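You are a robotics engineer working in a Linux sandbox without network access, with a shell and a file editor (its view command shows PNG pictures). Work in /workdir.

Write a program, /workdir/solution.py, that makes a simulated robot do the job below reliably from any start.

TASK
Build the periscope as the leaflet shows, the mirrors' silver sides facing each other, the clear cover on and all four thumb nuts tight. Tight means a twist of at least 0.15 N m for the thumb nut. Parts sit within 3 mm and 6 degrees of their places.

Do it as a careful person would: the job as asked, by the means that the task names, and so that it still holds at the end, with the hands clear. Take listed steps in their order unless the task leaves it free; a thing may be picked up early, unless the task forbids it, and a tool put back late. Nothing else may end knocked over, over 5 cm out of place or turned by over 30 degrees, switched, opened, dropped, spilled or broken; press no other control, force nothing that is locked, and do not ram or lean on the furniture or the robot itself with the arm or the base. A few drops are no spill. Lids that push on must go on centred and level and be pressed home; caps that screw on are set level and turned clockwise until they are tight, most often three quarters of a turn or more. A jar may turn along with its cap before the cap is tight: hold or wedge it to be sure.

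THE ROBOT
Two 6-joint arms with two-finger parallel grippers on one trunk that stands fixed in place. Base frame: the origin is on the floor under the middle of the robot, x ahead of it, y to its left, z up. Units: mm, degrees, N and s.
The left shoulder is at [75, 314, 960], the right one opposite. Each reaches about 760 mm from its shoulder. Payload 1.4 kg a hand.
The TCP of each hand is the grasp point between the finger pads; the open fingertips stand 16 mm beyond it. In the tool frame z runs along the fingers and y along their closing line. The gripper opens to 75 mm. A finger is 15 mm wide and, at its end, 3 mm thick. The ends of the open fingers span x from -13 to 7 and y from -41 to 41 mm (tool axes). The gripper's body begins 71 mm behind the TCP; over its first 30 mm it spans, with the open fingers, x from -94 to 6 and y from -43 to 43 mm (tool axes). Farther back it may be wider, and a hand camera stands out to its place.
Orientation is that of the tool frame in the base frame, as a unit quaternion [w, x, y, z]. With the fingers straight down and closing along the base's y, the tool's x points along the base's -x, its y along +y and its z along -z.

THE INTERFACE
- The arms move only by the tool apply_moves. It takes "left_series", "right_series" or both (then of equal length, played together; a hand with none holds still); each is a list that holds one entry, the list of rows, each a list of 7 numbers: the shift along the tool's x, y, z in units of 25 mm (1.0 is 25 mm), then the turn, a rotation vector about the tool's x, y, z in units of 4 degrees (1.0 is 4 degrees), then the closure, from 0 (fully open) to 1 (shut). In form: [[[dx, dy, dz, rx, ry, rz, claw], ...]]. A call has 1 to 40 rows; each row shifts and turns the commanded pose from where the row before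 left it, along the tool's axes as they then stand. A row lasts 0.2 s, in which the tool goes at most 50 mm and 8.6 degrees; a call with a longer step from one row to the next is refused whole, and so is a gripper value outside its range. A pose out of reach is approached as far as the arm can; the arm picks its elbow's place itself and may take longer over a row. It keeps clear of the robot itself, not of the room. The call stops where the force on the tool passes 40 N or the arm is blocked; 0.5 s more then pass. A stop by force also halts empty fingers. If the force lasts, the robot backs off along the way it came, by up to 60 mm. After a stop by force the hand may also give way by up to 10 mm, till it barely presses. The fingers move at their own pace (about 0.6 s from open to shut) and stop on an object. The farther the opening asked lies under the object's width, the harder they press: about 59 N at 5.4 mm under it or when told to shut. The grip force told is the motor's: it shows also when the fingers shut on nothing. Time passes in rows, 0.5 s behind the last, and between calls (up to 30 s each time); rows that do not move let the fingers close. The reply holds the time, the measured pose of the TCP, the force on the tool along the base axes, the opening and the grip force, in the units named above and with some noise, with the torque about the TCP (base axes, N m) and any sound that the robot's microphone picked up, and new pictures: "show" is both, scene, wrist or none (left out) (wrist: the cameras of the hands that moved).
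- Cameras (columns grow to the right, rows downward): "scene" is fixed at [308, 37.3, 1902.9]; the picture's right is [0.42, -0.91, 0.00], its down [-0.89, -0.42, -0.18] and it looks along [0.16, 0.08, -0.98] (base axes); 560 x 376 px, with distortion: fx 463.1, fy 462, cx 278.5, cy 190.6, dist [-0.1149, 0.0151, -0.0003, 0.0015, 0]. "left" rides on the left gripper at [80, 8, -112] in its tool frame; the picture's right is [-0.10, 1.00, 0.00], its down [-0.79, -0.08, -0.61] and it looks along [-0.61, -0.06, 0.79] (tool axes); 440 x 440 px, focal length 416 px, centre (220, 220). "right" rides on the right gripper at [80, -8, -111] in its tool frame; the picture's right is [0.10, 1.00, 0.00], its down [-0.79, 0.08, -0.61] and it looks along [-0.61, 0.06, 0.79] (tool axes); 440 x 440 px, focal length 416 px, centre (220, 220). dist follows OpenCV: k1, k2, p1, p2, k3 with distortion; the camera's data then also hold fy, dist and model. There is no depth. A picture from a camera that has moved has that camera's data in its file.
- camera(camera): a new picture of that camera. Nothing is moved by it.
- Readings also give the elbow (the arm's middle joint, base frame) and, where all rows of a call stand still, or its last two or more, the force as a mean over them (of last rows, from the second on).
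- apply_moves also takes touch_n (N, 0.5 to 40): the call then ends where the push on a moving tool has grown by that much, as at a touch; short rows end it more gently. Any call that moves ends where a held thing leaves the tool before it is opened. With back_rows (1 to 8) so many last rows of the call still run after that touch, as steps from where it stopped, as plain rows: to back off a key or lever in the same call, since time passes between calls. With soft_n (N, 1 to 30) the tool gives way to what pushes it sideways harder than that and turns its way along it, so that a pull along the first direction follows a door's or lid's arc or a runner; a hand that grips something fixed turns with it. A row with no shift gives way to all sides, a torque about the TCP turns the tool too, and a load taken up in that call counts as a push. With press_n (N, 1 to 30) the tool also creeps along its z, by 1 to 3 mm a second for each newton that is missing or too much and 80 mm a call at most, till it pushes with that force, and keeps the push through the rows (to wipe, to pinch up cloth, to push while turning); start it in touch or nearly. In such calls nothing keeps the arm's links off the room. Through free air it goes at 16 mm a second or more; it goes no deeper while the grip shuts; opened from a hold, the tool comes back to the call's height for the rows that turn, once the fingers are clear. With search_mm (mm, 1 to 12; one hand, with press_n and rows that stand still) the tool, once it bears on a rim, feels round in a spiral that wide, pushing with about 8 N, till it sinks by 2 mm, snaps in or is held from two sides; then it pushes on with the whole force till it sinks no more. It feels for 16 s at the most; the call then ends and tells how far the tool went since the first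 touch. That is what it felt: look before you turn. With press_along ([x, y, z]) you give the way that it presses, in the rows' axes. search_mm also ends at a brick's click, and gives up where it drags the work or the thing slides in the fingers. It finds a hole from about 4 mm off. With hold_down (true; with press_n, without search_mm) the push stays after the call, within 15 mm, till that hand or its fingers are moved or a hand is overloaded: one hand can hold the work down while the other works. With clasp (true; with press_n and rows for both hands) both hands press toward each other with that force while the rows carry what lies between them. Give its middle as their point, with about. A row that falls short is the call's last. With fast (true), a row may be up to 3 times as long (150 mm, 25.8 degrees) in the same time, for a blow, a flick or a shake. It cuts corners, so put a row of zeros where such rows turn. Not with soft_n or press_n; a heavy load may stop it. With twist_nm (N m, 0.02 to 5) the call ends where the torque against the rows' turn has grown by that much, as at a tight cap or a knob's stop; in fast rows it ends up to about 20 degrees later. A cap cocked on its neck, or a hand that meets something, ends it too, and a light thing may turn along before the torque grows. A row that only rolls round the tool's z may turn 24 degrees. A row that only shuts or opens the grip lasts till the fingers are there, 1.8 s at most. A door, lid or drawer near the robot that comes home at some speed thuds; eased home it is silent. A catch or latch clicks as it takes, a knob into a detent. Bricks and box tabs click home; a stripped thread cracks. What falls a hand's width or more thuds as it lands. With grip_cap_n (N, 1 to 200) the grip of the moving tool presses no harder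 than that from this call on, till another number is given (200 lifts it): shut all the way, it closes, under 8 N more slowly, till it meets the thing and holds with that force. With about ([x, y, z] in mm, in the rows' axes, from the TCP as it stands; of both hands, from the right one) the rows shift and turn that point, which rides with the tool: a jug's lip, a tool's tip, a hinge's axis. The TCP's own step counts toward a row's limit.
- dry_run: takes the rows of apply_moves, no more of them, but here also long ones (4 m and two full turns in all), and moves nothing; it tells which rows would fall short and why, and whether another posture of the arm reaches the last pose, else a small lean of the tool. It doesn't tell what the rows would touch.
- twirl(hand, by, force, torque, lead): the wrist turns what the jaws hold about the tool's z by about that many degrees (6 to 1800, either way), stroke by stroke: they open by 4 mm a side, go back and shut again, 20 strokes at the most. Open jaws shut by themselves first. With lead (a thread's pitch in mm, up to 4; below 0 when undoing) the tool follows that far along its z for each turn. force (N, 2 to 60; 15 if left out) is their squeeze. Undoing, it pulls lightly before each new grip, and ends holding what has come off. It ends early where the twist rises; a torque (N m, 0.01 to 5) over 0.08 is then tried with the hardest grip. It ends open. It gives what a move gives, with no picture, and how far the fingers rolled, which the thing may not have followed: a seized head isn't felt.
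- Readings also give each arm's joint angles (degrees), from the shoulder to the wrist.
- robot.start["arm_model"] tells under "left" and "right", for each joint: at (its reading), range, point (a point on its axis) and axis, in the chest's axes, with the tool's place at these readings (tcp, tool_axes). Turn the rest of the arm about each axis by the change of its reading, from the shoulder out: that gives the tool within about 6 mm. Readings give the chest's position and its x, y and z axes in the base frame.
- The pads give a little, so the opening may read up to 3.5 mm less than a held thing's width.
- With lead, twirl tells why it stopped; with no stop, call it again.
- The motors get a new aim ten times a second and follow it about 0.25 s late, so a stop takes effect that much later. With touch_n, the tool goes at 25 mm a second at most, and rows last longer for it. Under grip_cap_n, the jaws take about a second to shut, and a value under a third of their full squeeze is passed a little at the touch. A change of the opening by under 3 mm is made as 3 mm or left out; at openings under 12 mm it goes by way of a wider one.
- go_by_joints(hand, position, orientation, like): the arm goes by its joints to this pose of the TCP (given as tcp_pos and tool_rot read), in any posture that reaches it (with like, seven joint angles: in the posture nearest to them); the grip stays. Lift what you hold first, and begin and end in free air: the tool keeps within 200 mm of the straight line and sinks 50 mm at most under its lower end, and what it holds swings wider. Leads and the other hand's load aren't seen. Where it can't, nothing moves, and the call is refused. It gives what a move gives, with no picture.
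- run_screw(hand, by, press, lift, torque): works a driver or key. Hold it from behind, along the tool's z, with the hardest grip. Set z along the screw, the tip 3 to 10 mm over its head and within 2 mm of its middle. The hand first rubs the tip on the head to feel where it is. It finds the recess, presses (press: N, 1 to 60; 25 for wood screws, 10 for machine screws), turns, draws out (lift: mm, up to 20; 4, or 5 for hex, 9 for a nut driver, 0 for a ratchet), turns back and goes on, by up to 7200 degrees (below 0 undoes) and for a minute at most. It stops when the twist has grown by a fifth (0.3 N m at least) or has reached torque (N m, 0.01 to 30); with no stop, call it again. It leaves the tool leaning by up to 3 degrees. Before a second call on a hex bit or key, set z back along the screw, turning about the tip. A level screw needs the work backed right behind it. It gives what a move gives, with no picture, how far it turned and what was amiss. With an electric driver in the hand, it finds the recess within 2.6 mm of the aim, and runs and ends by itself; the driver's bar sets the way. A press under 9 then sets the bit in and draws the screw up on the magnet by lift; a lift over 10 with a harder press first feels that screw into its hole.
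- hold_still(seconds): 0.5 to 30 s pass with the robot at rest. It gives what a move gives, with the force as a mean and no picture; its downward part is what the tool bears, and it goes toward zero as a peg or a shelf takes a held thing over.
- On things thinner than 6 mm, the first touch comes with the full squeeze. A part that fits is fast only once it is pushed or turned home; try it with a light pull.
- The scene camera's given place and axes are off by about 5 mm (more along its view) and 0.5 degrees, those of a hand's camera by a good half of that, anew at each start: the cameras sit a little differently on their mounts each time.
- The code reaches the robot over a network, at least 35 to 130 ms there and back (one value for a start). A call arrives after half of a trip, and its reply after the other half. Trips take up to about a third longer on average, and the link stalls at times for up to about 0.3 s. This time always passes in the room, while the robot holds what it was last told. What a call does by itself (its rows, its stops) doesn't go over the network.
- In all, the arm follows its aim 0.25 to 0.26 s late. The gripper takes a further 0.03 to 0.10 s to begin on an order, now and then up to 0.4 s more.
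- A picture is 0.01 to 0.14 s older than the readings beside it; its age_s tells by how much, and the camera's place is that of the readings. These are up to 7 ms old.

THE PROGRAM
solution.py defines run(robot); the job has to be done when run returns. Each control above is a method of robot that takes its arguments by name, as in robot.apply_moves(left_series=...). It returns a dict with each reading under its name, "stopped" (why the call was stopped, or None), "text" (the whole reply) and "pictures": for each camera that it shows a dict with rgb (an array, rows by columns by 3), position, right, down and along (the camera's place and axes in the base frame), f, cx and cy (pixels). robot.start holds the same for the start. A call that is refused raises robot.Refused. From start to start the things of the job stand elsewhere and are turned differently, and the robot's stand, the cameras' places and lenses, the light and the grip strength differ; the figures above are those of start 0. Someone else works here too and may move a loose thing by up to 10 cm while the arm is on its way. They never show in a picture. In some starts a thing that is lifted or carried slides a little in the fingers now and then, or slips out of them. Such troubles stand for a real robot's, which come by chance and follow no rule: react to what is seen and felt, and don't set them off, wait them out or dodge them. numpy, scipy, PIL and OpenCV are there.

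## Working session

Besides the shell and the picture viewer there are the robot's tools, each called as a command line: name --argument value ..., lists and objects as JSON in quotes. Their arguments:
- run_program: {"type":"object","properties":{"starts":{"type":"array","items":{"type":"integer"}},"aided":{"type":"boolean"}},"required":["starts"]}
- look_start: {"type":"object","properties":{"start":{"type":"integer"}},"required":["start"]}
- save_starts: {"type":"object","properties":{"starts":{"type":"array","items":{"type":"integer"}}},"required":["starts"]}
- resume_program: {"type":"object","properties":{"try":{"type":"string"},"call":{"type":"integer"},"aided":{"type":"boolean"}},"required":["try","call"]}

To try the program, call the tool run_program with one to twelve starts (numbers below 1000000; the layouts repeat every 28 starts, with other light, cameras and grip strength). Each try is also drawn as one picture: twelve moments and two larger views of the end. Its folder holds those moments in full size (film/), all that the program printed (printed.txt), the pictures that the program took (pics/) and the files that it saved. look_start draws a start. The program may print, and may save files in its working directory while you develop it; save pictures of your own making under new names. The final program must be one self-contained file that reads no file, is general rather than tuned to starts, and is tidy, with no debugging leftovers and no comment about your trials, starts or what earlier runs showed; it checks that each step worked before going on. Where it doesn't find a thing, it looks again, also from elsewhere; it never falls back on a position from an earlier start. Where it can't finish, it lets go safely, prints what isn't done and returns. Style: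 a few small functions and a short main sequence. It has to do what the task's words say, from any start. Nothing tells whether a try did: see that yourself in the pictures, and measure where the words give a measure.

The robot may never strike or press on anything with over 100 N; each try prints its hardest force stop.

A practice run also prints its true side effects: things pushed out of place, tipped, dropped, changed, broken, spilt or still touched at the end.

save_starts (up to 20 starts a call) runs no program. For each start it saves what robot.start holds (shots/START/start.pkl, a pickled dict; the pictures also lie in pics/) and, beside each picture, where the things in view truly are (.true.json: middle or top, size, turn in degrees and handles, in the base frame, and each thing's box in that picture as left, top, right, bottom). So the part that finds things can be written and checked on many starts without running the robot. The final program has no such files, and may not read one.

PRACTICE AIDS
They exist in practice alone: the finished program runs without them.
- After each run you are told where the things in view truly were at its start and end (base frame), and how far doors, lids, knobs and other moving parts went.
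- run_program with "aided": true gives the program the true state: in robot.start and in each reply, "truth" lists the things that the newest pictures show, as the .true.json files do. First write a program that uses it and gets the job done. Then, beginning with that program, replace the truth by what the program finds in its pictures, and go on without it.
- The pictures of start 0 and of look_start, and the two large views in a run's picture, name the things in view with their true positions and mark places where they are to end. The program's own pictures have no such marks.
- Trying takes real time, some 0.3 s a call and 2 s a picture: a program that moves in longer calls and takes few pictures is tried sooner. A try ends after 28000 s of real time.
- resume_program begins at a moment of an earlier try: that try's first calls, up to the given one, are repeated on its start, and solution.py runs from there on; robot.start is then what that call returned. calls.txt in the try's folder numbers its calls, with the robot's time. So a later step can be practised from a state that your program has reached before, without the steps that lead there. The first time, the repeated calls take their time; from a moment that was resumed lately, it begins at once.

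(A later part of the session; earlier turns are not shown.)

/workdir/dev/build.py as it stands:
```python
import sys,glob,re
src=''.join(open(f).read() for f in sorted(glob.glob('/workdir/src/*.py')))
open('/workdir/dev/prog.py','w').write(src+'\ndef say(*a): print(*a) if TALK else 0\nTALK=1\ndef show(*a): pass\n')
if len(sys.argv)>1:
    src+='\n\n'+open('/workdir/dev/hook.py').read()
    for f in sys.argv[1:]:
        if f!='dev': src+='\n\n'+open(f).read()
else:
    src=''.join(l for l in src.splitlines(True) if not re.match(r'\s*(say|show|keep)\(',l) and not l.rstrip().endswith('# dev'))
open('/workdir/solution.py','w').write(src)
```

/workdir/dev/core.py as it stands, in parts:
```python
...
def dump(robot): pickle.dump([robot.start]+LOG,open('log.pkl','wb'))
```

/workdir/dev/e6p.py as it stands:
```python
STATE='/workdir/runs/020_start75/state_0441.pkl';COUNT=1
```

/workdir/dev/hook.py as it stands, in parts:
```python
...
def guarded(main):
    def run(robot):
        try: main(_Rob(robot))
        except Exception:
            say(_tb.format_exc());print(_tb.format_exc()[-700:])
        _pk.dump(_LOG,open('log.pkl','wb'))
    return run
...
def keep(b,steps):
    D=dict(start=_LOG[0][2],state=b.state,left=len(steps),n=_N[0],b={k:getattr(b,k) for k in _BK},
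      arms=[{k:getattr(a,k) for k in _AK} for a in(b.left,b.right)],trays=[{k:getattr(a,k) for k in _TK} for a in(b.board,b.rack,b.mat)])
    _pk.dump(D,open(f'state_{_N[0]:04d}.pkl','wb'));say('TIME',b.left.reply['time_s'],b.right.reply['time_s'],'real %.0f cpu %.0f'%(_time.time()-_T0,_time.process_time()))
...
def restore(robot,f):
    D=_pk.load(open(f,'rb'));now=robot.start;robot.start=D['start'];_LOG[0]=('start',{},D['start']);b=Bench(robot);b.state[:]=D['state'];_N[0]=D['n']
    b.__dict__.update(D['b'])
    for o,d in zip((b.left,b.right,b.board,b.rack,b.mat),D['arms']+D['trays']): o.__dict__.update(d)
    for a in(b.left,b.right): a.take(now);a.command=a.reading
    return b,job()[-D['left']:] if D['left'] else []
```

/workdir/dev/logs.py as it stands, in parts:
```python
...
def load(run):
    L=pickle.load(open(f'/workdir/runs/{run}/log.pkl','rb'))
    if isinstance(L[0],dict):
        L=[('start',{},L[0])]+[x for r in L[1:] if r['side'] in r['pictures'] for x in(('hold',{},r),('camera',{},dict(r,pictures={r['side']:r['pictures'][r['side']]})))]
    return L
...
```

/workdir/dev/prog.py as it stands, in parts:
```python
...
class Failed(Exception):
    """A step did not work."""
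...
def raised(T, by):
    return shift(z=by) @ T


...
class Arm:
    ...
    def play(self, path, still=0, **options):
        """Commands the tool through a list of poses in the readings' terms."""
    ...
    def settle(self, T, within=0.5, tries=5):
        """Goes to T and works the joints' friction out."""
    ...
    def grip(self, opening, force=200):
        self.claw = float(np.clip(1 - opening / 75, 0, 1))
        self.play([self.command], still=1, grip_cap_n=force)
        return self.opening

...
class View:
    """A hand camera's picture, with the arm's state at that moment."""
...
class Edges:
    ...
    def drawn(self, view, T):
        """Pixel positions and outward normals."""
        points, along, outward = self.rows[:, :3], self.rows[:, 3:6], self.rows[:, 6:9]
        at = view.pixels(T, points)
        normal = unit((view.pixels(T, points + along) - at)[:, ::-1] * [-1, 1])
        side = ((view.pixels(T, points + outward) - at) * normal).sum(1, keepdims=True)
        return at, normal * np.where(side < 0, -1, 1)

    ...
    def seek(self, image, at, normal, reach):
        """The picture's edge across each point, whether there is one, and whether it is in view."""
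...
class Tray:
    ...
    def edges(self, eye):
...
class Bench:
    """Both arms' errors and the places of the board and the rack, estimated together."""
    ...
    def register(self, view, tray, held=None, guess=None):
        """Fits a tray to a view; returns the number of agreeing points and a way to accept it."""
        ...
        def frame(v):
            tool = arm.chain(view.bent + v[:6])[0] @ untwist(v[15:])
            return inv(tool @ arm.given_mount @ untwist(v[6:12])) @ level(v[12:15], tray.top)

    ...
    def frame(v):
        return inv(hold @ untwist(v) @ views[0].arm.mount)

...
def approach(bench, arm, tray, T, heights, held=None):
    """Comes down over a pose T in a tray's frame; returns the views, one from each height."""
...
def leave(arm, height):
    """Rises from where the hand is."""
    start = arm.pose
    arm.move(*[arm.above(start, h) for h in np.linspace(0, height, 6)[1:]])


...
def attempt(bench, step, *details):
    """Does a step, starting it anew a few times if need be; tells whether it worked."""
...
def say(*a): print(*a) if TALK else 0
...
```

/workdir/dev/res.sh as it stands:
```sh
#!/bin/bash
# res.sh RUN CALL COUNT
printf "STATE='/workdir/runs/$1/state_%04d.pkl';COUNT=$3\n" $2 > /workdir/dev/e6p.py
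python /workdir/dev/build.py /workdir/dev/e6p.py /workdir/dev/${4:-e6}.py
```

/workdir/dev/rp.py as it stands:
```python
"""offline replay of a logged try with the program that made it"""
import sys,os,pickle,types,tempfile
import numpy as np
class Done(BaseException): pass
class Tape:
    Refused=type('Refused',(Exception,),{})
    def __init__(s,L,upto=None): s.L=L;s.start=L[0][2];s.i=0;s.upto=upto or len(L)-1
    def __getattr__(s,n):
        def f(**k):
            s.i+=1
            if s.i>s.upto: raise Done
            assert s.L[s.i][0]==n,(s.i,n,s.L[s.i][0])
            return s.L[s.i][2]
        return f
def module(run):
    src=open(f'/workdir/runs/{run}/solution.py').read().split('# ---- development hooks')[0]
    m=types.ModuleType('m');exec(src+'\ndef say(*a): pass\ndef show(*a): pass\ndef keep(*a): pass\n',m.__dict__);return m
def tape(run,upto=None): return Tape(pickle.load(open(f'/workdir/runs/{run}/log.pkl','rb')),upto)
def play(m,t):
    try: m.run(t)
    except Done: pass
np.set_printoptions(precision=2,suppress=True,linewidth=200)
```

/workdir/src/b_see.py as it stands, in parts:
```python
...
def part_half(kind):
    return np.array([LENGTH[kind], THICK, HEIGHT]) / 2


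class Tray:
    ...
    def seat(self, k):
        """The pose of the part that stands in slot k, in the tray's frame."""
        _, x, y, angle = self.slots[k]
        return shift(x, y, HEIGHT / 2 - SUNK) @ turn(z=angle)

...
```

run_program --starts '[4,3]' --aided true

```text
start 4: the program ran to its end; ended at 327 s after 220 calls; force stops 0; side effects: none; picture: runs/024_start4/film.png
truly, at the start (base frame, mm): grooved periscope board middle [504.0, -125.0, 782.0], turned 89.0 degrees; long wall middle [503.0, 188.0, 776.0], turned -90.0 degrees; long wall middle [451.0, 188.0, 776.0], turned -90.0 degrees; end wall middle [399.0, 240.0, 776.0], turned -90.0 degrees; end wall middle [399.0, 136.0, 776.0], turned -90.0 degrees; window pane middle [347.0, 240.0, 776.0], turned -90.0 degrees; window pane middle [347.0, 136.0, 776.0], turned -90.0 degrees; red-backed mirror middle [295.0, 240.0, 776.0], turned -90.0 degrees; red-backed mirror middle [295.0, 136.0, 776.0], turned -90.0 degrees; periscope cover middle [321.0, -280.0, 767.0], turned 73.0 degrees; thumb nut middle [352.0, -491.0, 761.0], turned 42.0 degrees; thumb nut middle [402.0, -491.0, 761.0], turned 38.0 degrees; thumb nut middle [455.0, -471.0, 761.0], turned 88.0 degrees; thumb nut middle [496.0, -462.0, 761.0], turned -90.0 degrees; cover board middle [400.0, -392.0, 746.0], turned -90.0 degrees; wall rack middle [399.0, 188.0, 748.0], turned -90.0 degrees
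truly, at the end (base frame, mm): grooved periscope board middle [504.0, -125.0, 782.0], turned 89.0 degrees; long wall middle [503.0, 188.0, 776.0], turned -90.0 degrees; long wall middle [451.0, 188.0, 776.0], turned -90.0 degrees; end wall middle [399.0, 239.0, 776.0], turned -90.0 degrees; end wall middle [399.0, 135.0, 776.0], turned -90.0 degrees; window pane middle [323.0, 240.0, 761.0], turned -90.0 degrees; window pane middle [323.0, 134.0, 761.0], turned -90.0 degrees; periscope cover middle [321.0, -280.0, 767.0], turned 73.0 degrees; thumb nut middle [352.0, -491.0, 761.0], turned 42.0 degrees; thumb nut middle [402.0, -491.0, 761.0], turned 38.0 degrees; thumb nut middle [455.0, -471.0, 761.0], turned 88.0 degrees; thumb nut middle [496.0, -462.0, 761.0], turned -90.0 degrees; wall rack middle [399.0, 188.0, 748.0], turned -90.0 degrees; cover board middle [400.0, -392.0, 746.0], turned -90.0 degrees; blue t-shirt middle [738.0, 386.0, 775.0], its own corners (two of the hem, then the upper outer ends) [[658.0, 390.0, 742.0], [734.0, 408.0, 741.0], [755.0, 287.0, 741.0], [678.0, 459.0, 743.0]], the middle of its top edge [831.0, 333.0, 742.0], 17% lying open; periscope leaflet middle [699.0, -32.0, 873.0], turned -87.0 degrees
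1 45 True [ 0.16  0.32  0.16 -0.07 -0.22  0.09] 0.96
1 45 True [ 0.23  0.23 -0.24 -0.06  0.35 -0.29] 1.0
2 25 True [-0.24  0.18  0.33 -0.26 -0.47  0.13] 0.73
2 25 True [  0.28   0.29 -13.02  -1.54   1.28  -0.27] 0.84
3 70 True [-0.52  0.3  -7.54 -1.26 -0.33  0.12] 0.83
3 70 True [ 0.17  0.1   0.48 -0.01  0.18 -0.37] 1.0
4 35 True [-0.01 -0.15 10.5   1.55 -0.18 -0.01] 0.28
4 35 True [ 0.1  -0.06  0.08 -0.37 -0.85 -0.02] 0.02
5 60 True [-0.3  -0.08  7.24  1.15  0.35 -0.04] 0.38
5 60 True [  0.01   0.66 -12.11 -10.5   -0.05  -0.01] 0.39
6 45 True [ 0. -0.  0. -0. -0. -0.] 0.0
6 45 True [-0.03 -0.    1.8   0.06 -0.01  0.  ] 0.04
7 85 True [0. 0. 0. 0. 0. 0.] 0.0
7 85 True [-0.  0.  0. -0. -0.  0.] 0.0
0 20 True [ 0.17 -0.09  0.08  0.6   0.09 -0.07] 1.0
0 20 True [ 0.68 -0.25 -0.37  0.33  0.07 -0.14] 1.0

start 3: the program ran to its end; ended at 335 s after 219 calls; force stops 0; side effects: none; picture: runs/024_start3/film.png
truly, at the start (base frame, mm): grooved periscope board middle [503.0, -124.0, 782.0], turned 89.0 degrees; long wall middle [503.0, 188.0, 776.0], turned -90.0 degrees; long wall middle [451.0, 188.0, 776.0], turned -90.0 degrees; end wall middle [399.0, 240.0, 776.0], turned -90.0 degrees; end wall middle [399.0, 136.0, 776.0], turned -90.0 degrees; window pane middle [347.0, 240.0, 776.0], turned -90.0 degrees; window pane middle [347.0, 136.0, 776.0], turned -90.0 degrees; red-backed mirror middle [295.0, 240.0, 776.0], turned -90.0 degrees; red-backed mirror middle [295.0, 136.0, 776.0], turned -90.0 degrees; periscope cover middle [400.0, -356.0, 768.0], turned 0.0 degrees; thumb nut middle [321.0, -475.0, 761.0], turned -157.0 degrees; thumb nut middle [376.0, -521.0, 753.0], turned 6.0 degrees; thumb nut middle [432.0, -462.0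, 761.0], turned -90.0 degrees; thumb nut middle [496.0, -462.0, 761.0], turned -90.0 degrees; cover board middle [400.0, -392.0, 746.0], turned -90.0 degrees; wall rack middle [399.0, 188.0, 748.0], turned -90.0 degrees
truly, at the end (base frame, mm): grooved periscope board middle [503.0, -124.0, 782.0], turned 89.0 degrees; long wall middle [507.0, 188.0, 776.0], turned -90.0 degrees; long wall middle [474.0, 189.0, 767.0], turned -90.0 degrees; end wall middle [399.0, 240.0, 776.0], turned -90.0 degrees; end wall middle [399.0, 135.0, 776.0], turned -90.0 degrees; window pane middle [351.0, 240.0, 776.0], turned -90.0 degrees; window pane middle [347.0, 134.0, 781.0], turned -89.0 degrees; red-backed mirror middle [318.0, 241.0, 767.0], turned -90.0 degrees; red-backed mirror middle [295.0, 137.0, 776.0], turned -90.0 degrees; periscope cover middle [400.0, -356.0, 768.0], turned 0.0 degrees; thumb nut middle [321.0, -475.0, 761.0], turned -157.0 degrees; thumb nut middle [376.0, -521.0, 753.0], turned 6.0 degrees; thumb nut middle [432.0, -462.0, 761.0], turned -90.0 degrees; thumb nut middle [496.0, -462.0, 761.0], turned -90.0 degrees; wall rack middle [399.0, 188.0, 748.0], turned -90.0 degrees; cover board middle [400.0, -392.0, 746.0], turned -90.0 degrees
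1 45 False [-0.31  0.1   2.01  0.77  5.31  0.05] 0.22
1 45 False [ 0.59 -0.05 -7.1   0.55 10.59 -0.02] 0.2
2 25 True [ 0.83 -0.32 -2.18  1.37  0.39 -0.1 ] 0.95
2 25 True [ 0.92 -0.32  2.54 -0.57  0.57 -0.47] 1.0
3 70 True [ 0.04 -0.11  4.58  0.64 -0.05 -0.06] 0.96
3 70 True [ 0.46 -0.34  2.79 -0.6  -0.21 -0.55] 1.0
4 35 True [ 1.09  0.27 -0.49  0.25  0.22  0.18] 1.0
4 35 True [ 0.81  0.05 -0.42 -0.09  0.94 -0.72] 0.99
5 60 True [-1.32  0.77  7.15 -0.73  7.86  0.55] 1.0
5 60 True [-0.12 -0.16  8.58 -0.25  7.65  0.57] 0.95
6 45 True [ 0.41  0.    0.57  0.01 -1.23  0.01] 0.27
6 45 True [ 0.  0.  0. -0. -0. -0.] 0.0
7 85 True [ 0.31 -0.14  6.53  0.76  0.69  0.04] 0.42
7 85 True [ 0.18 -0.53 -2.13  0.09 -0.14 -0.15] 0.8
0 the rack is not where the arm can work on it
```

```bash
cd /workdir; grep measure runs/024_start3/dbg.txt | cut -c1-130 | sed -n '5,50p'
```

```text
[25] measure l rack True [110, 126] [396.42 189.89   0.95] d [-0.08  0.16  0.09] local [-0.19  0.2  -0.02  0.01 -0.04  0.03]
[40] measure l rack False [107, 284] [396.42 189.89   0.95] d [0. 0. 0.] local 
[43] measure l rack False [36, 252] [396.42 189.89   0.95] d [0. 0. 0.] local 
[46] measure l rack True [132, 195] [396.41 189.92   0.96] d [-0.01  0.03  0.01] local [-0.18  0.2   0.12  0.04  0.02 -0.07]
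[49] measure l rack True [91, 154] [396.54 189.79   0.94] d [ 0.13 -0.13 -0.02] local [ 0.14 -0.69  0.02 -0.09 -0.   -0.06]
[64] measure l rack True [39, 305] [396.43 189.66   0.99] d [-0.1  -0.13  0.05] local [-0.03 -1.19  0.56 -0.06 -0.07 -0.24]
[67] measure l rack True [173, 292] [396.87 189.37   0.91] d [ 0.43 -0.28 -0.08] local [-0.31 -1.55 -1.63 -0.12  0.37 -0.04]
[70] measure l rack True [133, 308] [396.38 189.4    0.58] d [-0.49  0.03 -0.34] local [-2.58  0.22 -2.88 -0.12  0.58 -0.09]
[73] measure l rack True [67, 145] [395.67 189.45   0.49] d [-0.71  0.05 -0.08] local [-0.77 -0.11 -1.54 -0.01  0.27 -0.05]
[87] measure l rack True [20, 250] [394.5  189.48   0.44] d [-1.17  0.03 -0.05] local [-1.11 -2.6  -2.05 -0.42  0.42 -0.24]
[90] measure l rack True [192, 299] [394.27 189.54   0.52] d [-0.23  0.06  0.08] local [ 0.04 -1.34 -1.3  -0.27  0.29  0.27]
[93] measure l rack True [109, 204] [394.64 189.47   0.41] d [ 0.36 -0.07 -0.11] local [-0.87  1.76 -1.93  0.32  0.32 -0.15]
[96] measure l rack True [93, 155] [394.89 189.32   0.39] d [ 0.25 -0.15 -0.02] local [ 0.22 -0.78 -1.3  -0.06  0.32 -0.  ]
[111] measure l rack True [196, 261] [394.62 189.32   0.46] d [-0.27  0.    0.06] local [ 0.98 -0.97  1.13 -0.02 -0.37 -0.14]
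[114] measure l rack True [220, 285] [394.44 189.38   0.48] d [-0.18  0.07  0.02] local [ 0.52 -0.07  0.84 -0.03 -0.25  0.05]
[117] measure l rack True [189, 307] [394.69 189.44   0.52] d [0.25 0.05 0.04] local [-0.64 -0.88 -2.37 -0.21  0.39 -0.02]
[120] measure l rack True [126, 187] [394.18 189.48   0.62] d [-0.51  0.04  0.1 ] local [-0.08 -1.83 -0.04 -0.15  0.18  0.  ]
[138] measure l rack True [38, 301] [394.15 189.71   0.77] d [-0.03  0.23  0.15] local [ 1.06 -1.83 -0.57 -0.46  0.03 -0.09]
[141] measure l rack True [173, 259] [394.09 189.73   0.79] d [-0.06  0.02  0.03] local [-0.26 -0.77 -0.86 -0.15  0.24  0.09]
[144] measure l rack True [143, 156] [394.07 189.71   0.72] d [-0.02 -0.02 -0.07] local [-0.02  2.09 -0.67  0.25  0.01  0.2 ]
[147] measure l rack True [107, 112] [393.75 189.8    0.62] d [-0.32  0.09 -0.1 ] local [ 0.97  2.03  0.19  0.19 -0.18  0.22]
[166] measure l rack True [71, 181] [393.69 189.83   0.63] d [-0.06  0.03  0.01] local [ 1.26 -0.5   0.76 -0.06 -0.19 -0.05]
[169] measure l rack True [24, 292] [393.7  189.83   0.63] d [ 0.01 -0.    0.  ] local [ 0.72  0.24  0.1   0.06 -0.16  0.06]
[172] measure l rack True [101, 138] [393.41 189.87   0.64] d [-0.29  0.04  0.01] local [-0.04 -0.94  0.51 -0.17 -0.05 -0.03]
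[175] measure l rack True [62, 112] [393.1  189.87   0.65] d [-0.32  0.    0.02] local [-0.15 -1.07  0.09 -0.08  0.05 -0.1 ]
[194] measure l rack True [118, 252] [392.9  189.83   0.6 ] d [-0.19 -0.04 -0.05] local [-2.21 -0.65 -1.87 -0.09  0.39 -0.07]
[197] measure l rack True [91, 208] [392.77 189.87   0.61] d [-0.13  0.03  0.  ] local [ 0.34 -0.29  1.18 -0.12 -0.19  0.05]
[200] measure l rack False [66, 193] [392.77 189.87   0.61] d [0. 0. 0.] local 
[204] measure l rack True [206, 383] [392.74 189.88   0.61] d [-0.03  0.02  0.  ] local [ 0.21  0.11  0.42  0.09 -0.09 -0.17]
[207] measure l rack False [59, 192] [392.74 189.88   0.61] d [0. 0. 0.] local 
[211] measure l rack True [208, 384] [392.7  189.91   0.61] d [-0.04  0.03  0.  ] local [ 0.11  0.3   0.5   0.09 -0.1  -0.11]
[214] measure l rack False [61, 194] [392.7  189.91   0.61] d [0. 0. 0.] local 
[218] measure l rack True [206, 383] [392.66 189.95   0.61] d [-0.04  0.04  0.  ] local [ 0.47  0.19  0.7   0.05 -0.15 -0.07]
```

View /workdir/runs/024_start3/film.png

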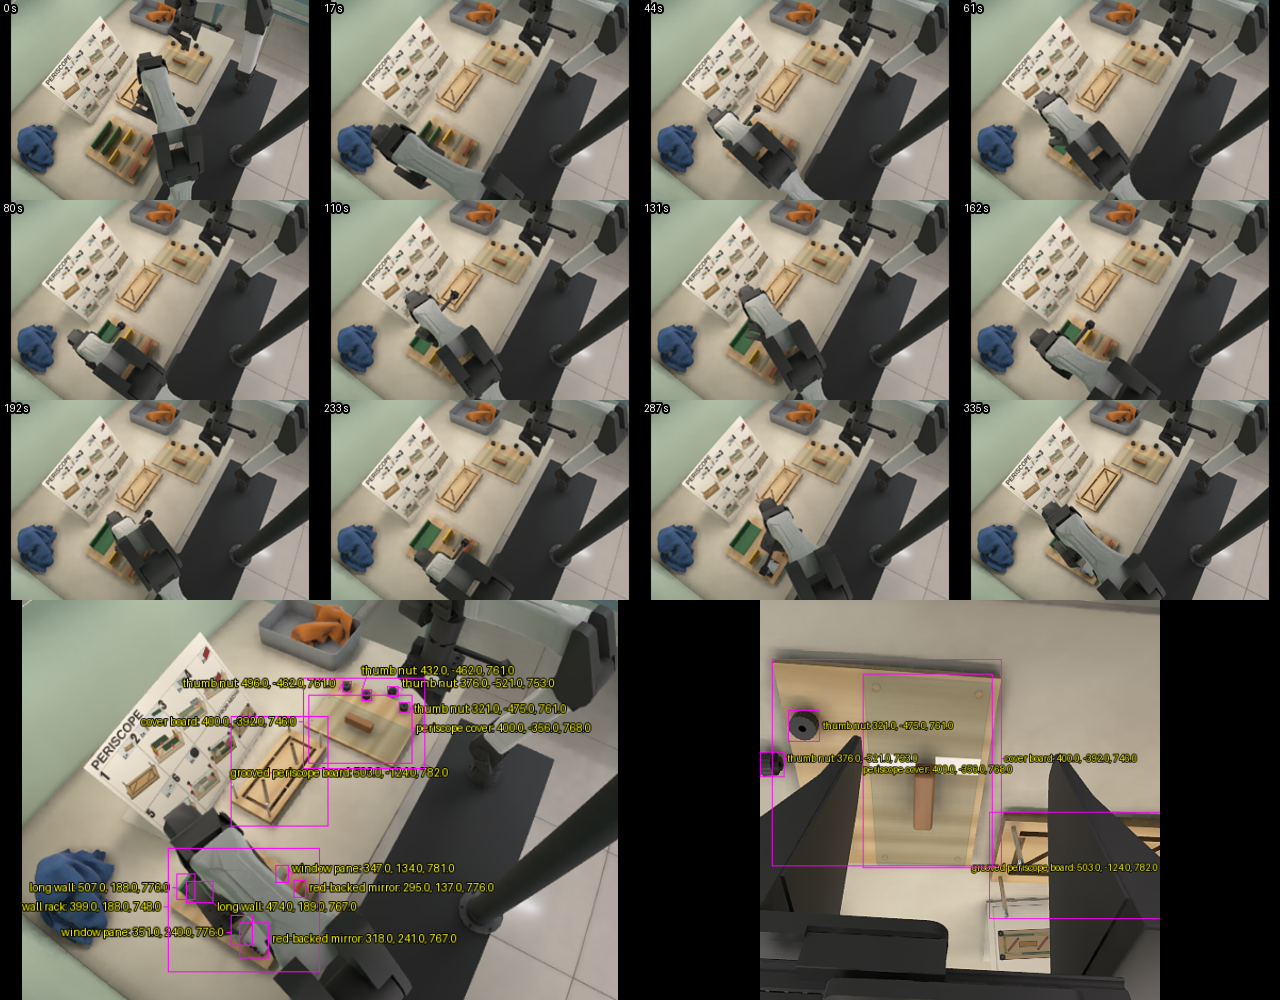

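```bash
cd /workdir; dev/res.sh 023_start116 239 2; ls runs/023_start116/state*; ls runs/023_start115/state* | tail -4
```

```text
runs/023_start116/state_0073.pkl
runs/023_start116/state_0164.pkl
runs/023_start116/state_0202.pkl
runs/023_start116/state_0239.pkl
runs/023_start115/state_1275.pkl
runs/023_start115/state_1292.pkl
runs/023_start115/state_1314.pkl
runs/023_start115/state_1390.pkl
```

resume_program --try "023_start116" --call 239

```text
start 116: the program ran to its end; ended at 418 s after 69 calls; force stops 0; side effects: none; picture: runs/025_start116/film.png
truly, at the start (base frame, mm): grooved periscope board middle [504.0, -125.0, 782.0], turned 89.0 degrees; long wall middle [503.0, 188.0, 776.0], turned -90.0 degrees; long wall middle [451.0, 188.0, 776.0], turned -90.0 degrees; end wall middle [399.0, 240.0, 776.0], turned -90.0 degrees; end wall middle [399.0, 136.0, 776.0], turned -90.0 degrees; window pane middle [347.0, 240.0, 776.0], turned -90.0 degrees; window pane middle [347.0, 136.0, 776.0], turned -90.0 degrees; red-backed mirror middle [295.0, 240.0, 776.0], turned -90.0 degrees; red-backed mirror middle [295.0, 136.0, 776.0], turned -90.0 degrees; periscope cover middle [321.0, -280.0, 767.0], turned 73.0 degrees; thumb nut middle [352.0, -491.0, 761.0], turned 42.0 degrees; thumb nut middle [402.0, -491.0, 761.0], turned 38.0 degrees; thumb nut middle [455.0, -471.0, 761.0], turned 88.0 degrees; thumb nut middle [496.0, -462.0, 761.0], turned -90.0 degrees; cover board middle [400.0, -392.0, 746.0], turned -90.0 degrees; wall rack middle [399.0, 188.0, 748.0], turned -90.0 degrees
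truly, at the end (base frame, mm): grooved periscope board middle [355.0, -19.0, 782.0], turned 178.0 degrees; long wall middle [394.0, -59.0, 777.0], turned 178.0 degrees; long wall middle [316.0, 21.0, 777.0], turned 179.0 degrees; end wall middle [251.0, -16.0, 777.0], turned 89.0 degrees; end wall middle [458.0, -22.0, 777.0], turned -92.0 degrees; window pane middle [284.0, -56.0, 777.0], turned 178.0 degrees; window pane middle [347.0, 136.0, 776.0], turned -90.0 degrees; red-backed mirror middle [295.0, 240.0, 776.0], turned -90.0 degrees; red-backed mirror middle [295.0, 136.0, 776.0], turned -90.0 degrees; periscope cover middle [321.0, -280.0, 767.0], turned 73.0 degrees; thumb nut middle [352.0, -491.0, 761.0], turned 42.0 degrees; thumb nut middle [402.0, -491.0, 761.0], turned 38.0 degrees; thumb nut middle [455.0, -471.0, 761.0], turned 88.0 degrees; thumb nut middle [496.0, -462.0, 761.0], turned -90.0 degrees; wall rack middle [399.0, 188.0, 748.0], turned -90.0 degrees; cover board middle [400.0, -392.0, 746.0], turned -90.0 degrees
```

```bash
cd /workdir; cat > dev/e9.py <<'E'
_lift=lift;_ins=insert;_c=[0]
def lift(arm,height):
    _c[0]+=1
    if _c[0]!=1: return _lift(arm,height)
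    _lift(arm,24);arm.origin=None;arm.grip(11);leave(arm,60);arm.grip(0);raise Failed('test drop over the rack')
def insert(bench,tray,k,T):
    if _c[0]!=3: return _ins(bench,tray,k,T)
    arm=bench.left;hold=inv(tray.seat(k))@T
    approach(bench,arm,tray,T,(100,65,22),(inv(hold),part_half(tray.slots[k][0])+2));arm.settle(raised(tray.seen@T,12))
    arm.origin=None;arm.grip(11);raise Failed('test drop over the groove')
def main(robot):
    bench, steps = restore(robot, STATE)
    for _ in range(COUNT):
        if not steps or not attempt(bench, *steps[0][1:]): break
        say('DONE', steps.pop(0)[0]); keep(bench, steps)
run=guarded(main)
E
dev/res.sh 023_start116 239 3 e9
```

```text
(no output)
```

resume_program --try "023_start116" --call 239

```text
start 116: the program ran to its end; ended at 557 s after 179 calls; force stops 0; side effects: none; picture: runs/026_start116/film.png
truly, at the start (base frame, mm): grooved periscope board middle [504.0, -125.0, 782.0], turned 89.0 degrees; long wall middle [503.0, 188.0, 776.0], turned -90.0 degrees; long wall middle [451.0, 188.0, 776.0], turned -90.0 degrees; end wall middle [399.0, 240.0, 776.0], turned -90.0 degrees; end wall middle [399.0, 136.0, 776.0], turned -90.0 degrees; window pane middle [347.0, 240.0, 776.0], turned -90.0 degrees; window pane middle [347.0, 136.0, 776.0], turned -90.0 degrees; red-backed mirror middle [295.0, 240.0, 776.0], turned -90.0 degrees; red-backed mirror middle [295.0, 136.0, 776.0], turned -90.0 degrees; periscope cover middle [321.0, -280.0, 767.0], turned 73.0 degrees; thumb nut middle [352.0, -491.0, 761.0], turned 42.0 degrees; thumb nut middle [402.0, -491.0, 761.0], turned 38.0 degrees; thumb nut middle [455.0, -471.0, 761.0], turned 88.0 degrees; thumb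 nut middle [496.0, -462.0, 761.0], turned -90.0 degrees; cover board middle [400.0, -392.0, 746.0], turned -90.0 degrees; wall rack middle [399.0, 188.0, 748.0], turned -90.0 degrees
truly, at the end (base frame, mm): grooved periscope board middle [359.0, -19.0, 782.0], turned 179.0 degrees; long wall middle [399.0, -58.0, 777.0], turned 179.0 degrees; long wall middle [320.0, 21.0, 777.0], turned 179.0 degrees; end wall middle [255.0, -16.0, 777.0], turned 90.0 degrees; end wall middle [463.0, -21.0, 777.0], turned -91.0 degrees; window pane middle [288.0, -56.0, 777.0], turned 179.0 degrees; window pane middle [431.0, 19.0, 777.0], turned -1.0 degrees; red-backed mirror middle [295.0, 240.0, 776.0], turned -90.0 degrees; red-backed mirror middle [295.0, 136.0, 776.0], turned -90.0 degrees; periscope cover middle [321.0, -280.0, 767.0], turned 73.0 degrees; thumb nut middle [352.0, -491.0, 761.0], turned 42.0 degrees; thumb nut middle [402.0, -491.0, 761.0], turned 38.0 degrees; thumb nut middle [455.0, -471.0, 761.0], turned 88.0 degrees; thumb nut middle [496.0, -462.0, 761.0], turned -90.0 degrees; wall rack middle [399.0, 188.0, 748.0], turned -90.0 degrees; periscope leaflet middle [699.0, -32.0, 873.0], turned -87.0 degrees
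set_part: test drop over the rack
set_part: test drop over the groove
```

```bash
cd /workdir; grep -E "seating|FAILED|DONE" runs/026_start116/dbg.txt | cut -c1-120; dev/res.sh 023_start115 1069 7
```

```text
[258] FAILED set_part (3,) test drop over the rack
[303] seating 3 [-0.02  0.26 -0.05  0.01  0.15  0.27] 1.0
[303] DONE the long wall in groove 4
[330] FAILED set_part (4,) test drop over the groove
[384] seating 4 [-0.05 -0.13  1.41 -0.47 -1.22 -0.14] 0.9647058823529412
[384] DONE the pane in groove 5
[418] seating 5 [-0.01 -0.25  0.25 -0.27 -1.02  0.28] 0.9838709677419355
[418] DONE the pane in groove 6
```

resume_program --try "023_start115" --call 1069

```text
start 115: the program ran to its end; ended at 2246 s after 399 calls; force stops 0; side effects: none; picture: runs/027_start115/film.png
truly, at the start (base frame, mm): grooved periscope board middle [503.0, -124.0, 782.0], turned 89.0 degrees; long wall middle [503.0, 188.0, 776.0], turned -90.0 degrees; long wall middle [451.0, 188.0, 776.0], turned -90.0 degrees; end wall middle [399.0, 240.0, 776.0], turned -90.0 degrees; end wall middle [399.0, 136.0, 776.0], turned -90.0 degrees; window pane middle [347.0, 240.0, 776.0], turned -90.0 degrees; window pane middle [347.0, 136.0, 776.0], turned -90.0 degrees; red-backed mirror middle [295.0, 240.0, 776.0], turned -90.0 degrees; red-backed mirror middle [295.0, 136.0, 776.0], turned -90.0 degrees; periscope cover middle [400.0, -356.0, 768.0], turned 0.0 degrees; thumb nut middle [321.0, -475.0, 761.0], turned -157.0 degrees; thumb nut middle [376.0, -521.0, 753.0], turned 6.0 degrees; thumb nut middle [432.0, -462.0, 761.0], turned -90.0 degrees; thumb nut middle [496.0, -462.0, 761.0], turned -90.0 degrees; cover board middle [400.0, -392.0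, 746.0], turned -90.0 degrees; wall rack middle [399.0, 188.0, 748.0], turned -90.0 degrees
truly, at the end (base frame, mm): grooved periscope board middle [344.0, -88.0, 782.0], turned -27.0 degrees; long wall middle [362.0, -140.0, 777.0], turned 153.0 degrees; long wall middle [326.0, -35.0, 777.0], turned 153.0 degrees; end wall middle [251.0, -41.0, 777.0], turned 63.0 degrees; end wall middle [436.0, -135.0, 777.0], turned -117.0 degrees; window pane middle [263.0, -91.0, 777.0], turned 153.0 degrees; window pane middle [424.0, -84.0, 777.0], turned 153.0 degrees; red-backed mirror middle [284.0, -58.0, 777.0], turned 18.0 degrees; red-backed mirror middle [402.0, -118.0, 777.0], turned -162.0 degrees; periscope cover middle [344.0, -88.0, 822.0], turned -27.0 degrees; thumb nut middle [215.0, -78.0, 821.0], turned -49.0 degrees; thumb nut middle [472.0, -98.0, 821.0], turned 112.0 degrees; thumb nut middle [259.0, 10.0, 821.0], turned 115.0 degrees; thumb nut middle [428.0, -185.0, 821.0], turned 153.0 degrees; wall rack middle [399.0, 188.0, 748.0], turned -90.0 degrees; cover board middle [400.0, -392.0, 746.0], turned -90.0 degrees
tighten_nut: the nut is not in sight on its stud, or does not go down
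tighten_nut: the nut is not in sight on its stud, or does not go down
tighten_nut: the nut is not in sight on its stud, or does not go down
nut 2: 0.28 N m at the wrist
nut 1: 0.30 N m at the wrist
nut 2: 0.31 N m at the wrist
nut 4: 0.34 N m at the wrist
nut 3: 0.29 N m at the wrist
nut 4: 0.28 N m at the wrist
nut 1: 0.31 N m at the wrist
```

```bash
cd /workdir; grep -vE "wind" runs/027_start115/dbg.txt | cut -c1-150 | head -60; python - <<'E'
import re,glob
for run in ['027_start115']:
    print(run);cur=[];out=[]
    for l in open(f'runs/{run}/dbg.txt'):
        m=re.match(r'\[(\d+)\] wind (\d+) (\S+) (\S+)',l)
        if m: cur.append((int(m[2]),float(m[3]),float(m[4])))
        elif cur and '!' not in l:
            print('  ',l[:7],' '.join(f'{k}:{int(t*100)}' for k,t,o in cur)[:200],min(c[2] for c in cur));cur=[]
        if 'DONE tight' in l or 'FAILED' in l: print('  --',l[:60].strip())
E
```

```text
[1072] measure r board True [98, 189] [ 344.75  -87.57 -204.27] d [ 3.11 -0.42 -0.11] local [ 0.2  -0.02  0.61 -0.01 -0.08  0.  ]
[1075] measure r board False [34, 121] [ 344.75  -87.57 -204.27] d [0. 0. 0.] local 
[1079] measure r board True [53, 291] [ 343.93  -88.02 -204.42] d [-0.81 -0.45 -0.15] local [-0.6   0.21  0.75  0.11  0.05  0.01]
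[1082] measure r board True [97, 194] [ 343.98  -87.77 -204.37] d [0.04 0.25 0.05] local [ 0.37  0.55  0.5   0.05 -0.08  0.11]
[1085] measure r board False [36, 121] [ 343.98  -87.77 -204.37] d [0. 0. 0.] local 
[1089] measure r board True [54, 296] [ 343.69  -87.96 -204.39] d [-0.29 -0.19 -0.02] local [-0.81  0.    0.72  0.05  0.07  0.07]
[1092] measure r board True [78, 171] [ 343.76  -87.87 -204.38] d [0.07 0.09 0.01] local [ 0.36  0.34  0.65  0.02 -0.05  0.06]
[1095] measure r board True [40, 120] [ 343.86  -87.9  -204.38] d [ 0.11 -0.03 -0.  ] local [ 0.36 -0.2   0.74 -0.03 -0.    0.02]
[1095] nut height [119.42 -49.03  68.65] 0.9864864864864865 [255.67   5.86] [ 343.86  -87.9  -204.38]
[1111] measure r board False [32, 119] [ 343.86  -87.9  -204.38] d [0. 0. 0.] local 
[1115] measure r board True [59, 313] [ 343.74  -88.5  -204.72] d [-0.12 -0.59 -0.33] local [ 0.18  0.66  0.82  0.21 -0.05 -0.01]
[1115] FAILED tighten_nut () the nut is not in sight on its stud, or does not go down
[1120] measure r board True [96, 194] [ 343.95  -87.91 -204.74] d [ 0.2   0.59 -0.03] local [ 0.39  0.68  0.37  0.09 -0.07  0.05]
[1123] measure r board False [33, 120] [ 343.95  -87.91 -204.74] d [0. 0. 0.] local 
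[1127] measure r board True [59, 290] [ 343.73  -87.97 -204.75] d [-0.21 -0.07 -0.01] local [-0.49  0.58  0.51  0.17  0.04  0.05]
[1130] measure r board True [104, 190] [ 343.77  -87.88 -204.73] d [0.04 0.09 0.01] local [ 0.32  0.29  0.55  0.02 -0.07  0.06]
[1133] measure r board True [40, 121] [ 343.93  -87.83 -204.73] d [0.16 0.05 0.  ] local [ 0.5   0.17  1.   -0.    0.01  0.06]
[1133] nut height [119.29 -48.99  68.03] 1.0 [256.49   6.64] [ 343.93  -87.83 -204.73]
[1152] measure r board True [36, 118] [ 343.74  -86.57 -204.74] d [-0.19  1.26 -0.01] local [-0.    0.06  0.74 -0.03  0.    0.01]
[1152] nut height [119.64 -49.    67.45] 0.9466666666666667 [255.56   8.08] [ 343.74  -86.57 -204.74]
[1166] measure r board False [33, 118] [ 343.74  -86.57 -204.74] d [0. 0. 0.] local 
[1170] measure r board True [50, 309] [ 343.9   -88.61 -204.98] d [ 0.16 -2.04 -0.24] local [ 0.21  0.33  0.54  0.14 -0.05 -0.03]
[1170] FAILED tighten_nut () the nut is not in sight on its stud, or does not go down
[1175] measure r board True [98, 193] [ 343.97  -87.95 -204.95] d [0.07 0.66 0.03] local [ 0.4   0.78  0.5   0.1  -0.07  0.09]
[1178] measure r board True [38, 122] [ 344.23  -87.83 -204.96] d [ 0.26  0.13 -0.01] local [ 0.46  0.28  0.62  0.01 -0.01  0.04]
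[1178] nut height [119.24 -49.06  67.06] 0.96 [257.21   7.17] [ 344.23  -87.83 -204.96]
[1200] measure r board False [36, 120] [ 344.23  -87.83 -204.96] d [0. 0. 0.] local 
[1204] measure r board True [60, 310] [ 343.97  -87.83 -205.1 ] d [-0.26 -0.   -0.15] local [ 0.09  0.48  0.54  0.14 -0.03 -0.  ]
[1204] FAILED tighten_nut () the nut is not in sight on its stud, or does not go down
[1209] measure r board True [102, 191] [ 344.61  -87.52 -205.22] d [ 0.64  0.31 -0.11] local [ 0.66  0.56  0.45  0.1  -0.08  0.03]
[1212] measure r board True [40, 122] [ 344.86  -87.46 -205.23] d [ 0.24  0.06 -0.02] local [ 0.46  0.14  0.48  0.   -0.03  0.02]
[1212] nut height [119.52 -48.71  66.77] 0.9333333333333333 [257.89   7.67] [ 344.86  -87.46 -205.23]
[1233] DONE tightening the thumb nuts
[1233] TIME 1914.1 1946.4 real 2224 cpu 16
[1236] measure r board True [85, 161] [ 345.05  -86.24 -205.94] d [ 0.2   1.21 -0.71] local [ 0.07  0.12  0.2   0.05 -0.03 -0.  ]
[1239] measure r board True [75, 146] [ 344.84  -85.83 -205.85] d [-0.21  0.42  0.09] local [-0.23  0.53  0.08  0.1   0.03  0.08]
[1239] nut height [119.01  49.47  67.16] 0.9864864864864865 [215.97 -78.21] [ 344.84  -85.83 -205.85]
[1259] measure r board True [59, 134] [ 343.81  -83.01 -205.53] d [-1.04  2.82  0.32] local [-0.12  0.37  0.01  0.05  0.04  0.05]
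[1259] nut height [118.84  49.52  67.06] 0.9459459459459459 [215.15 -76.28] [ 343.81  -83.01 -205.53]
[1273] measure r board True [53, 134] [ 343.63  -83.02 -205.47] d [-0.17 -0.02  0.06] local [-0.04  0.03  0.09  0.02  0.02  0.  ]
[1273] nut height [118.96  49.61  66.76] 0.9594594594594594 [214.89 -76.65] [ 343.63  -83.02 -205.47]
[1287] measure r board True [62, 137] [ 343.67  -82.93 -205.57] d [ 0.03  0.1  -0.1 ] local [-0.02  0.02  0.13  0.01  0.02 -0.  ]
[1287] nut height [118.62  49.59  66.53] 0.972972972972973 [215.26 -76.45] [ 343.67  -82.93 -205.57]
[1304] DONE tightening the thumb nuts
[1304] TIME 1914.1 2035.5 real 2410 cpu 17
[1307] measure r board True [108, 178] [ 344.85  -86.89 -205.86] d [ 1.18 -3.96 -0.29] local [ 0.08  0.12  0.16  0.08 -0.03 -0.01]
[1310] measure r board False [34, 120] [ 344.85  -86.89 -205.86] d [0. 0. 0.] local 
[1314] measure r board True [62, 294] [ 344.59  -86.68 -205.75] d [-0.26  0.21  0.11] local [-0.67  0.74  0.41  0.12  0.02  0.19]
[1317] measure r board True [105, 185] [ 344.83  -86.53 -205.73] d [0.24 0.15 0.02] local [ 0.75  0.45  0.52  0.06 -0.13  0.09]
[1320] measure r board True [47, 131] [ 344.88  -86.51 -205.76] d [ 0.05  0.02 -0.03] local [-0.05  0.16 -0.12  0.06  0.07 -0.06]
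[1320] nut height [119.66 -48.98  66.94] 0.9466666666666667 [258.53   9.79] [ 344.88  -86.51 -205.76]
[1330] DONE tightening the thumb nuts
[1330] TIME 1914.1 2070.2 real 2471 cpu 20
[1333] measure r board True [117, 160] [ 343.93  -84.82 -206.67] d [-0.95  1.68 -0.92] local [-0.07  0.28  0.15  0.11  0.03 -0.01]
[1336] measure r board True [71, 119] [ 344.02  -84.86 -206.67] d [ 0.09 -0.03 -0.  ] local [-0.02  0.06  0.17  0.05  0.05 -0.  ]
[1336] nut height [-118.5   -48.7    67.18] 1.0 [471.8  -94.53] [ 344.02  -84.86 -206.67]
[1350] measure r board True [85, 117] [ 343.51  -83.95 -206.18] d [-0.51  0.91  0.5 ] local [-0.2   0.19 -0.06  0.1   0.13  0.  ]
[1350] nut height [-118.88  -48.45   66.91] 0.972972972972973 [471.52 -92.84] [ 343.51  -83.95 -206.18]
[1363] measure r board True [74, 118] [ 343.44  -83.17 -206.27] d [-0.06  0.77 -0.1 ] local [-0.04  0.09 -0.37  0.01  0.03 -0.01]
[1363] nut height [-118.98  -48.47   66.53] 0.9459459459459459 [471.58 -92.33] [ 343.44  -83.17 -206.27]
027_start115
   [1111]  1:9 7:4 13:4 19:4 25:2 31:8 37:3 43:4 24.6
  -- [1115] FAILED tighten_nut () the nut is not in sight on its
   [1152]  1:6 7:5 13:2 19:6 25:4 31:3 37:5 43:4 25.2
   [1166]  1:7 7:2 13:3 19:5 25:3 31:3 37:6 43:5 24.6
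  -- [1170] FAILED tighten_nut () the nut is not in sight on its
   [1200]  1:6 7:4 13:5 19:9 25:6 31:15 32:14 33:8 39:12 45:16 24.8
  -- [1204] FAILED tighten_nut () the nut is not in sight on its
   [1233]  1:12 7:11 13:19 14:18 15:17 16:20 17:22 18:25 19:18 20:27 21:23 22:33 24.6
  -- [1233] DONE tightening the thumb nuts
   [1259]  1:9 7:5 13:6 19:5 25:5 31:7 37:3 43:6 24.6
   [1273]  1:2 7:3 13:5 19:5 25:6 31:3 37:2 43:2 25.1
   [1287]  1:7 7:4 13:9 19:3 25:4 31:3 37:3 43:6 24.6
   [1304]  1:7 7:15 8:15 9:18 10:20 11:15 12:17 13:14 14:14 15:5 21:34 22:30 23:27 24.6
  -- [1304] DONE tightening the thumb nuts
   [1330]  1:13 2:8 8:28 9:30 10:34 24.6
  -- [1330] DONE tightening the thumb nuts
   [1350]  1:-1 7:8 13:2 19:5 25:8 31:4 37:2 43:4 24.6
   [1363]  1:5 7:5 13:5 19:2 25:3 31:5 37:5 43:4 24.8
   [1376]  1:3 7:1 13:0 19:3 25:5 31:7 37:2 43:3 24.9
   [1389]  1:7 7:2 13:3 19:3 25:6 31:4 37:6 43:5 24.6
   [1400]  1:5 7:6 13:13 14:12 20:12 26:32 27:34 28:35 24.5
  -- [1400] DONE tightening the thumb nuts
   [1425]  1:11 7:17 8:21 9:17 10:9 16:24 17:19 18:15 19:14 20:15 21:27 22:32 23:28 24.5
  -- [1425] DONE tightening the thumb nuts
   [1446]  1:24 2:24 3:26 4:21 5:23 6:16 7:15 8:13 9:23 10:26 11:33 24.5
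  -- [1446] DONE tightening the thumb nuts
   [1468]  1:14 2:9 8:19 9:18 10:14 11:17 12:23 13:32 14:37 24.5
  -- [1468] DONE tightening the thumb nuts
```

```bash
cd /workdir/dev; cat > r12.py <<'E'
"""collect covered-board measures"""
from rp import *
import io,contextlib
for run in sys.argv[1:]:
    m=module(run);t=tape(run);m0=m.Bench.measure;D=[]
    def measure(s,view,tray,held=None,anywhere=True):
        if tray.name=='board' and tray.covered:
            a=view.arm
            d=dict(run=run,i=t.i,who=sys._getframe(1).f_code.co_name,state=s.state.copy(),spread=s.spread.copy(),side=a.side,bent=view.bent,opening=view.opening,rgb=view.rgb.astype(np.float16),mask=np.isnan(view.clear[...,0]),f=view.f,centre=view.centre,held=held,nuts=dict(tray.nuts))
            o=m0(s,view,tray,held,anywhere);d['ok']=o;D.append(d);return o
        return m0(s,view,tray,held,anywhere)
    m.Bench.measure=measure
    with contextlib.redirect_stdout(io.StringIO()):
        try: play(m,t)
        except AssertionError as e: pass
    pickle.dump((t.start,D),open(f'/tmp/cv_{run}.pkl','wb'));print(run,len(D))
E
(OMP_NUM_THREADS=1 python r12.py 023_start115 023_start112 023_start114 023_start137 > /tmp/a.txt 2>&1 &
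OMP_NUM_THREADS=1 python r12.py 023_start128 023_start130 023_start101 022_start64  > /tmp/b.txt 2>&1; wait); cat /tmp/a.txt /tmp/b.txt
cat > cv.py <<'E'
import sys,glob,pickle,types,numpy as np
import prog as m
from prog import *
np.set_printoptions(precision=2,suppress=True,linewidth=200)
def cases(pattern='*'):
    for f in sorted(glob.glob(f'/tmp/cv_{pattern}.pkl')):
        start,D=pickle.load(open(f,'rb'));b=Bench(types.SimpleNamespace(start=start))
        for d in D:
            b.state[:]=d['state'];b.spread=d['spread'].copy();t=b.board;t.filled=[True]*8;t.covered=True;t.nuts=d['nuts'];t.seen=t.pose
            v=View.__new__(View);v.arm=getattr(b,d['side']);v.bent=d['bent'];v.opening=d['opening'];v.rgb=d['rgb'].astype(np.float32);v.clear=v.rgb.copy();v.clear[d['mask']]=np.nan;v.f=d['f'];v.centre=d['centre']
            yield b,v,d
LAST=[];f0=m.fit
def fit(view,edges,frame,*a,**k):
    o=f0(view,edges,frame,*a,**k);LAST[:]=[edges,frame(o[0]),o[2],o[3]];return o
m.fit=fit
def picture(view,edges,T,s=3):
    im=cv2.resize(np.uint8(np.clip(view.rgb*1.5,0,255))[:,:,::-1],None,fx=s,fy=s,interpolation=cv2.INTER_CUBIC)
    at,n=edges.drawn(view,T);f,g,iv=edges.seek(view.clear,at,n,2)
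    for p,q,ok,i in zip(at,f,g,iv):
        if i: cv2.circle(im,tuple(np.round((p+.5)*s-.5).astype(int)),3,(0,255,0) if ok and norm(p-q)<1.3 else (0,255,255) if ok else (255,0,0),-1)
    return im[::-1,::-1].copy()
E
python - <<'E'
from cv import *
for b,v,d in cases('023_start115'):
    if d['i']==1105:
        b.register(v,b.board,d['held']);print(LAST[2:]);cv2.imwrite('../v/a.png',picture(v,*LAST[:2])[500:,400:])
E
```

```text
023_start115 89
023_start112 71
023_start114 64
023_start137 68
023_start128 69
023_start130 65
023_start101 67
022_start64 69
[32, 121]
```

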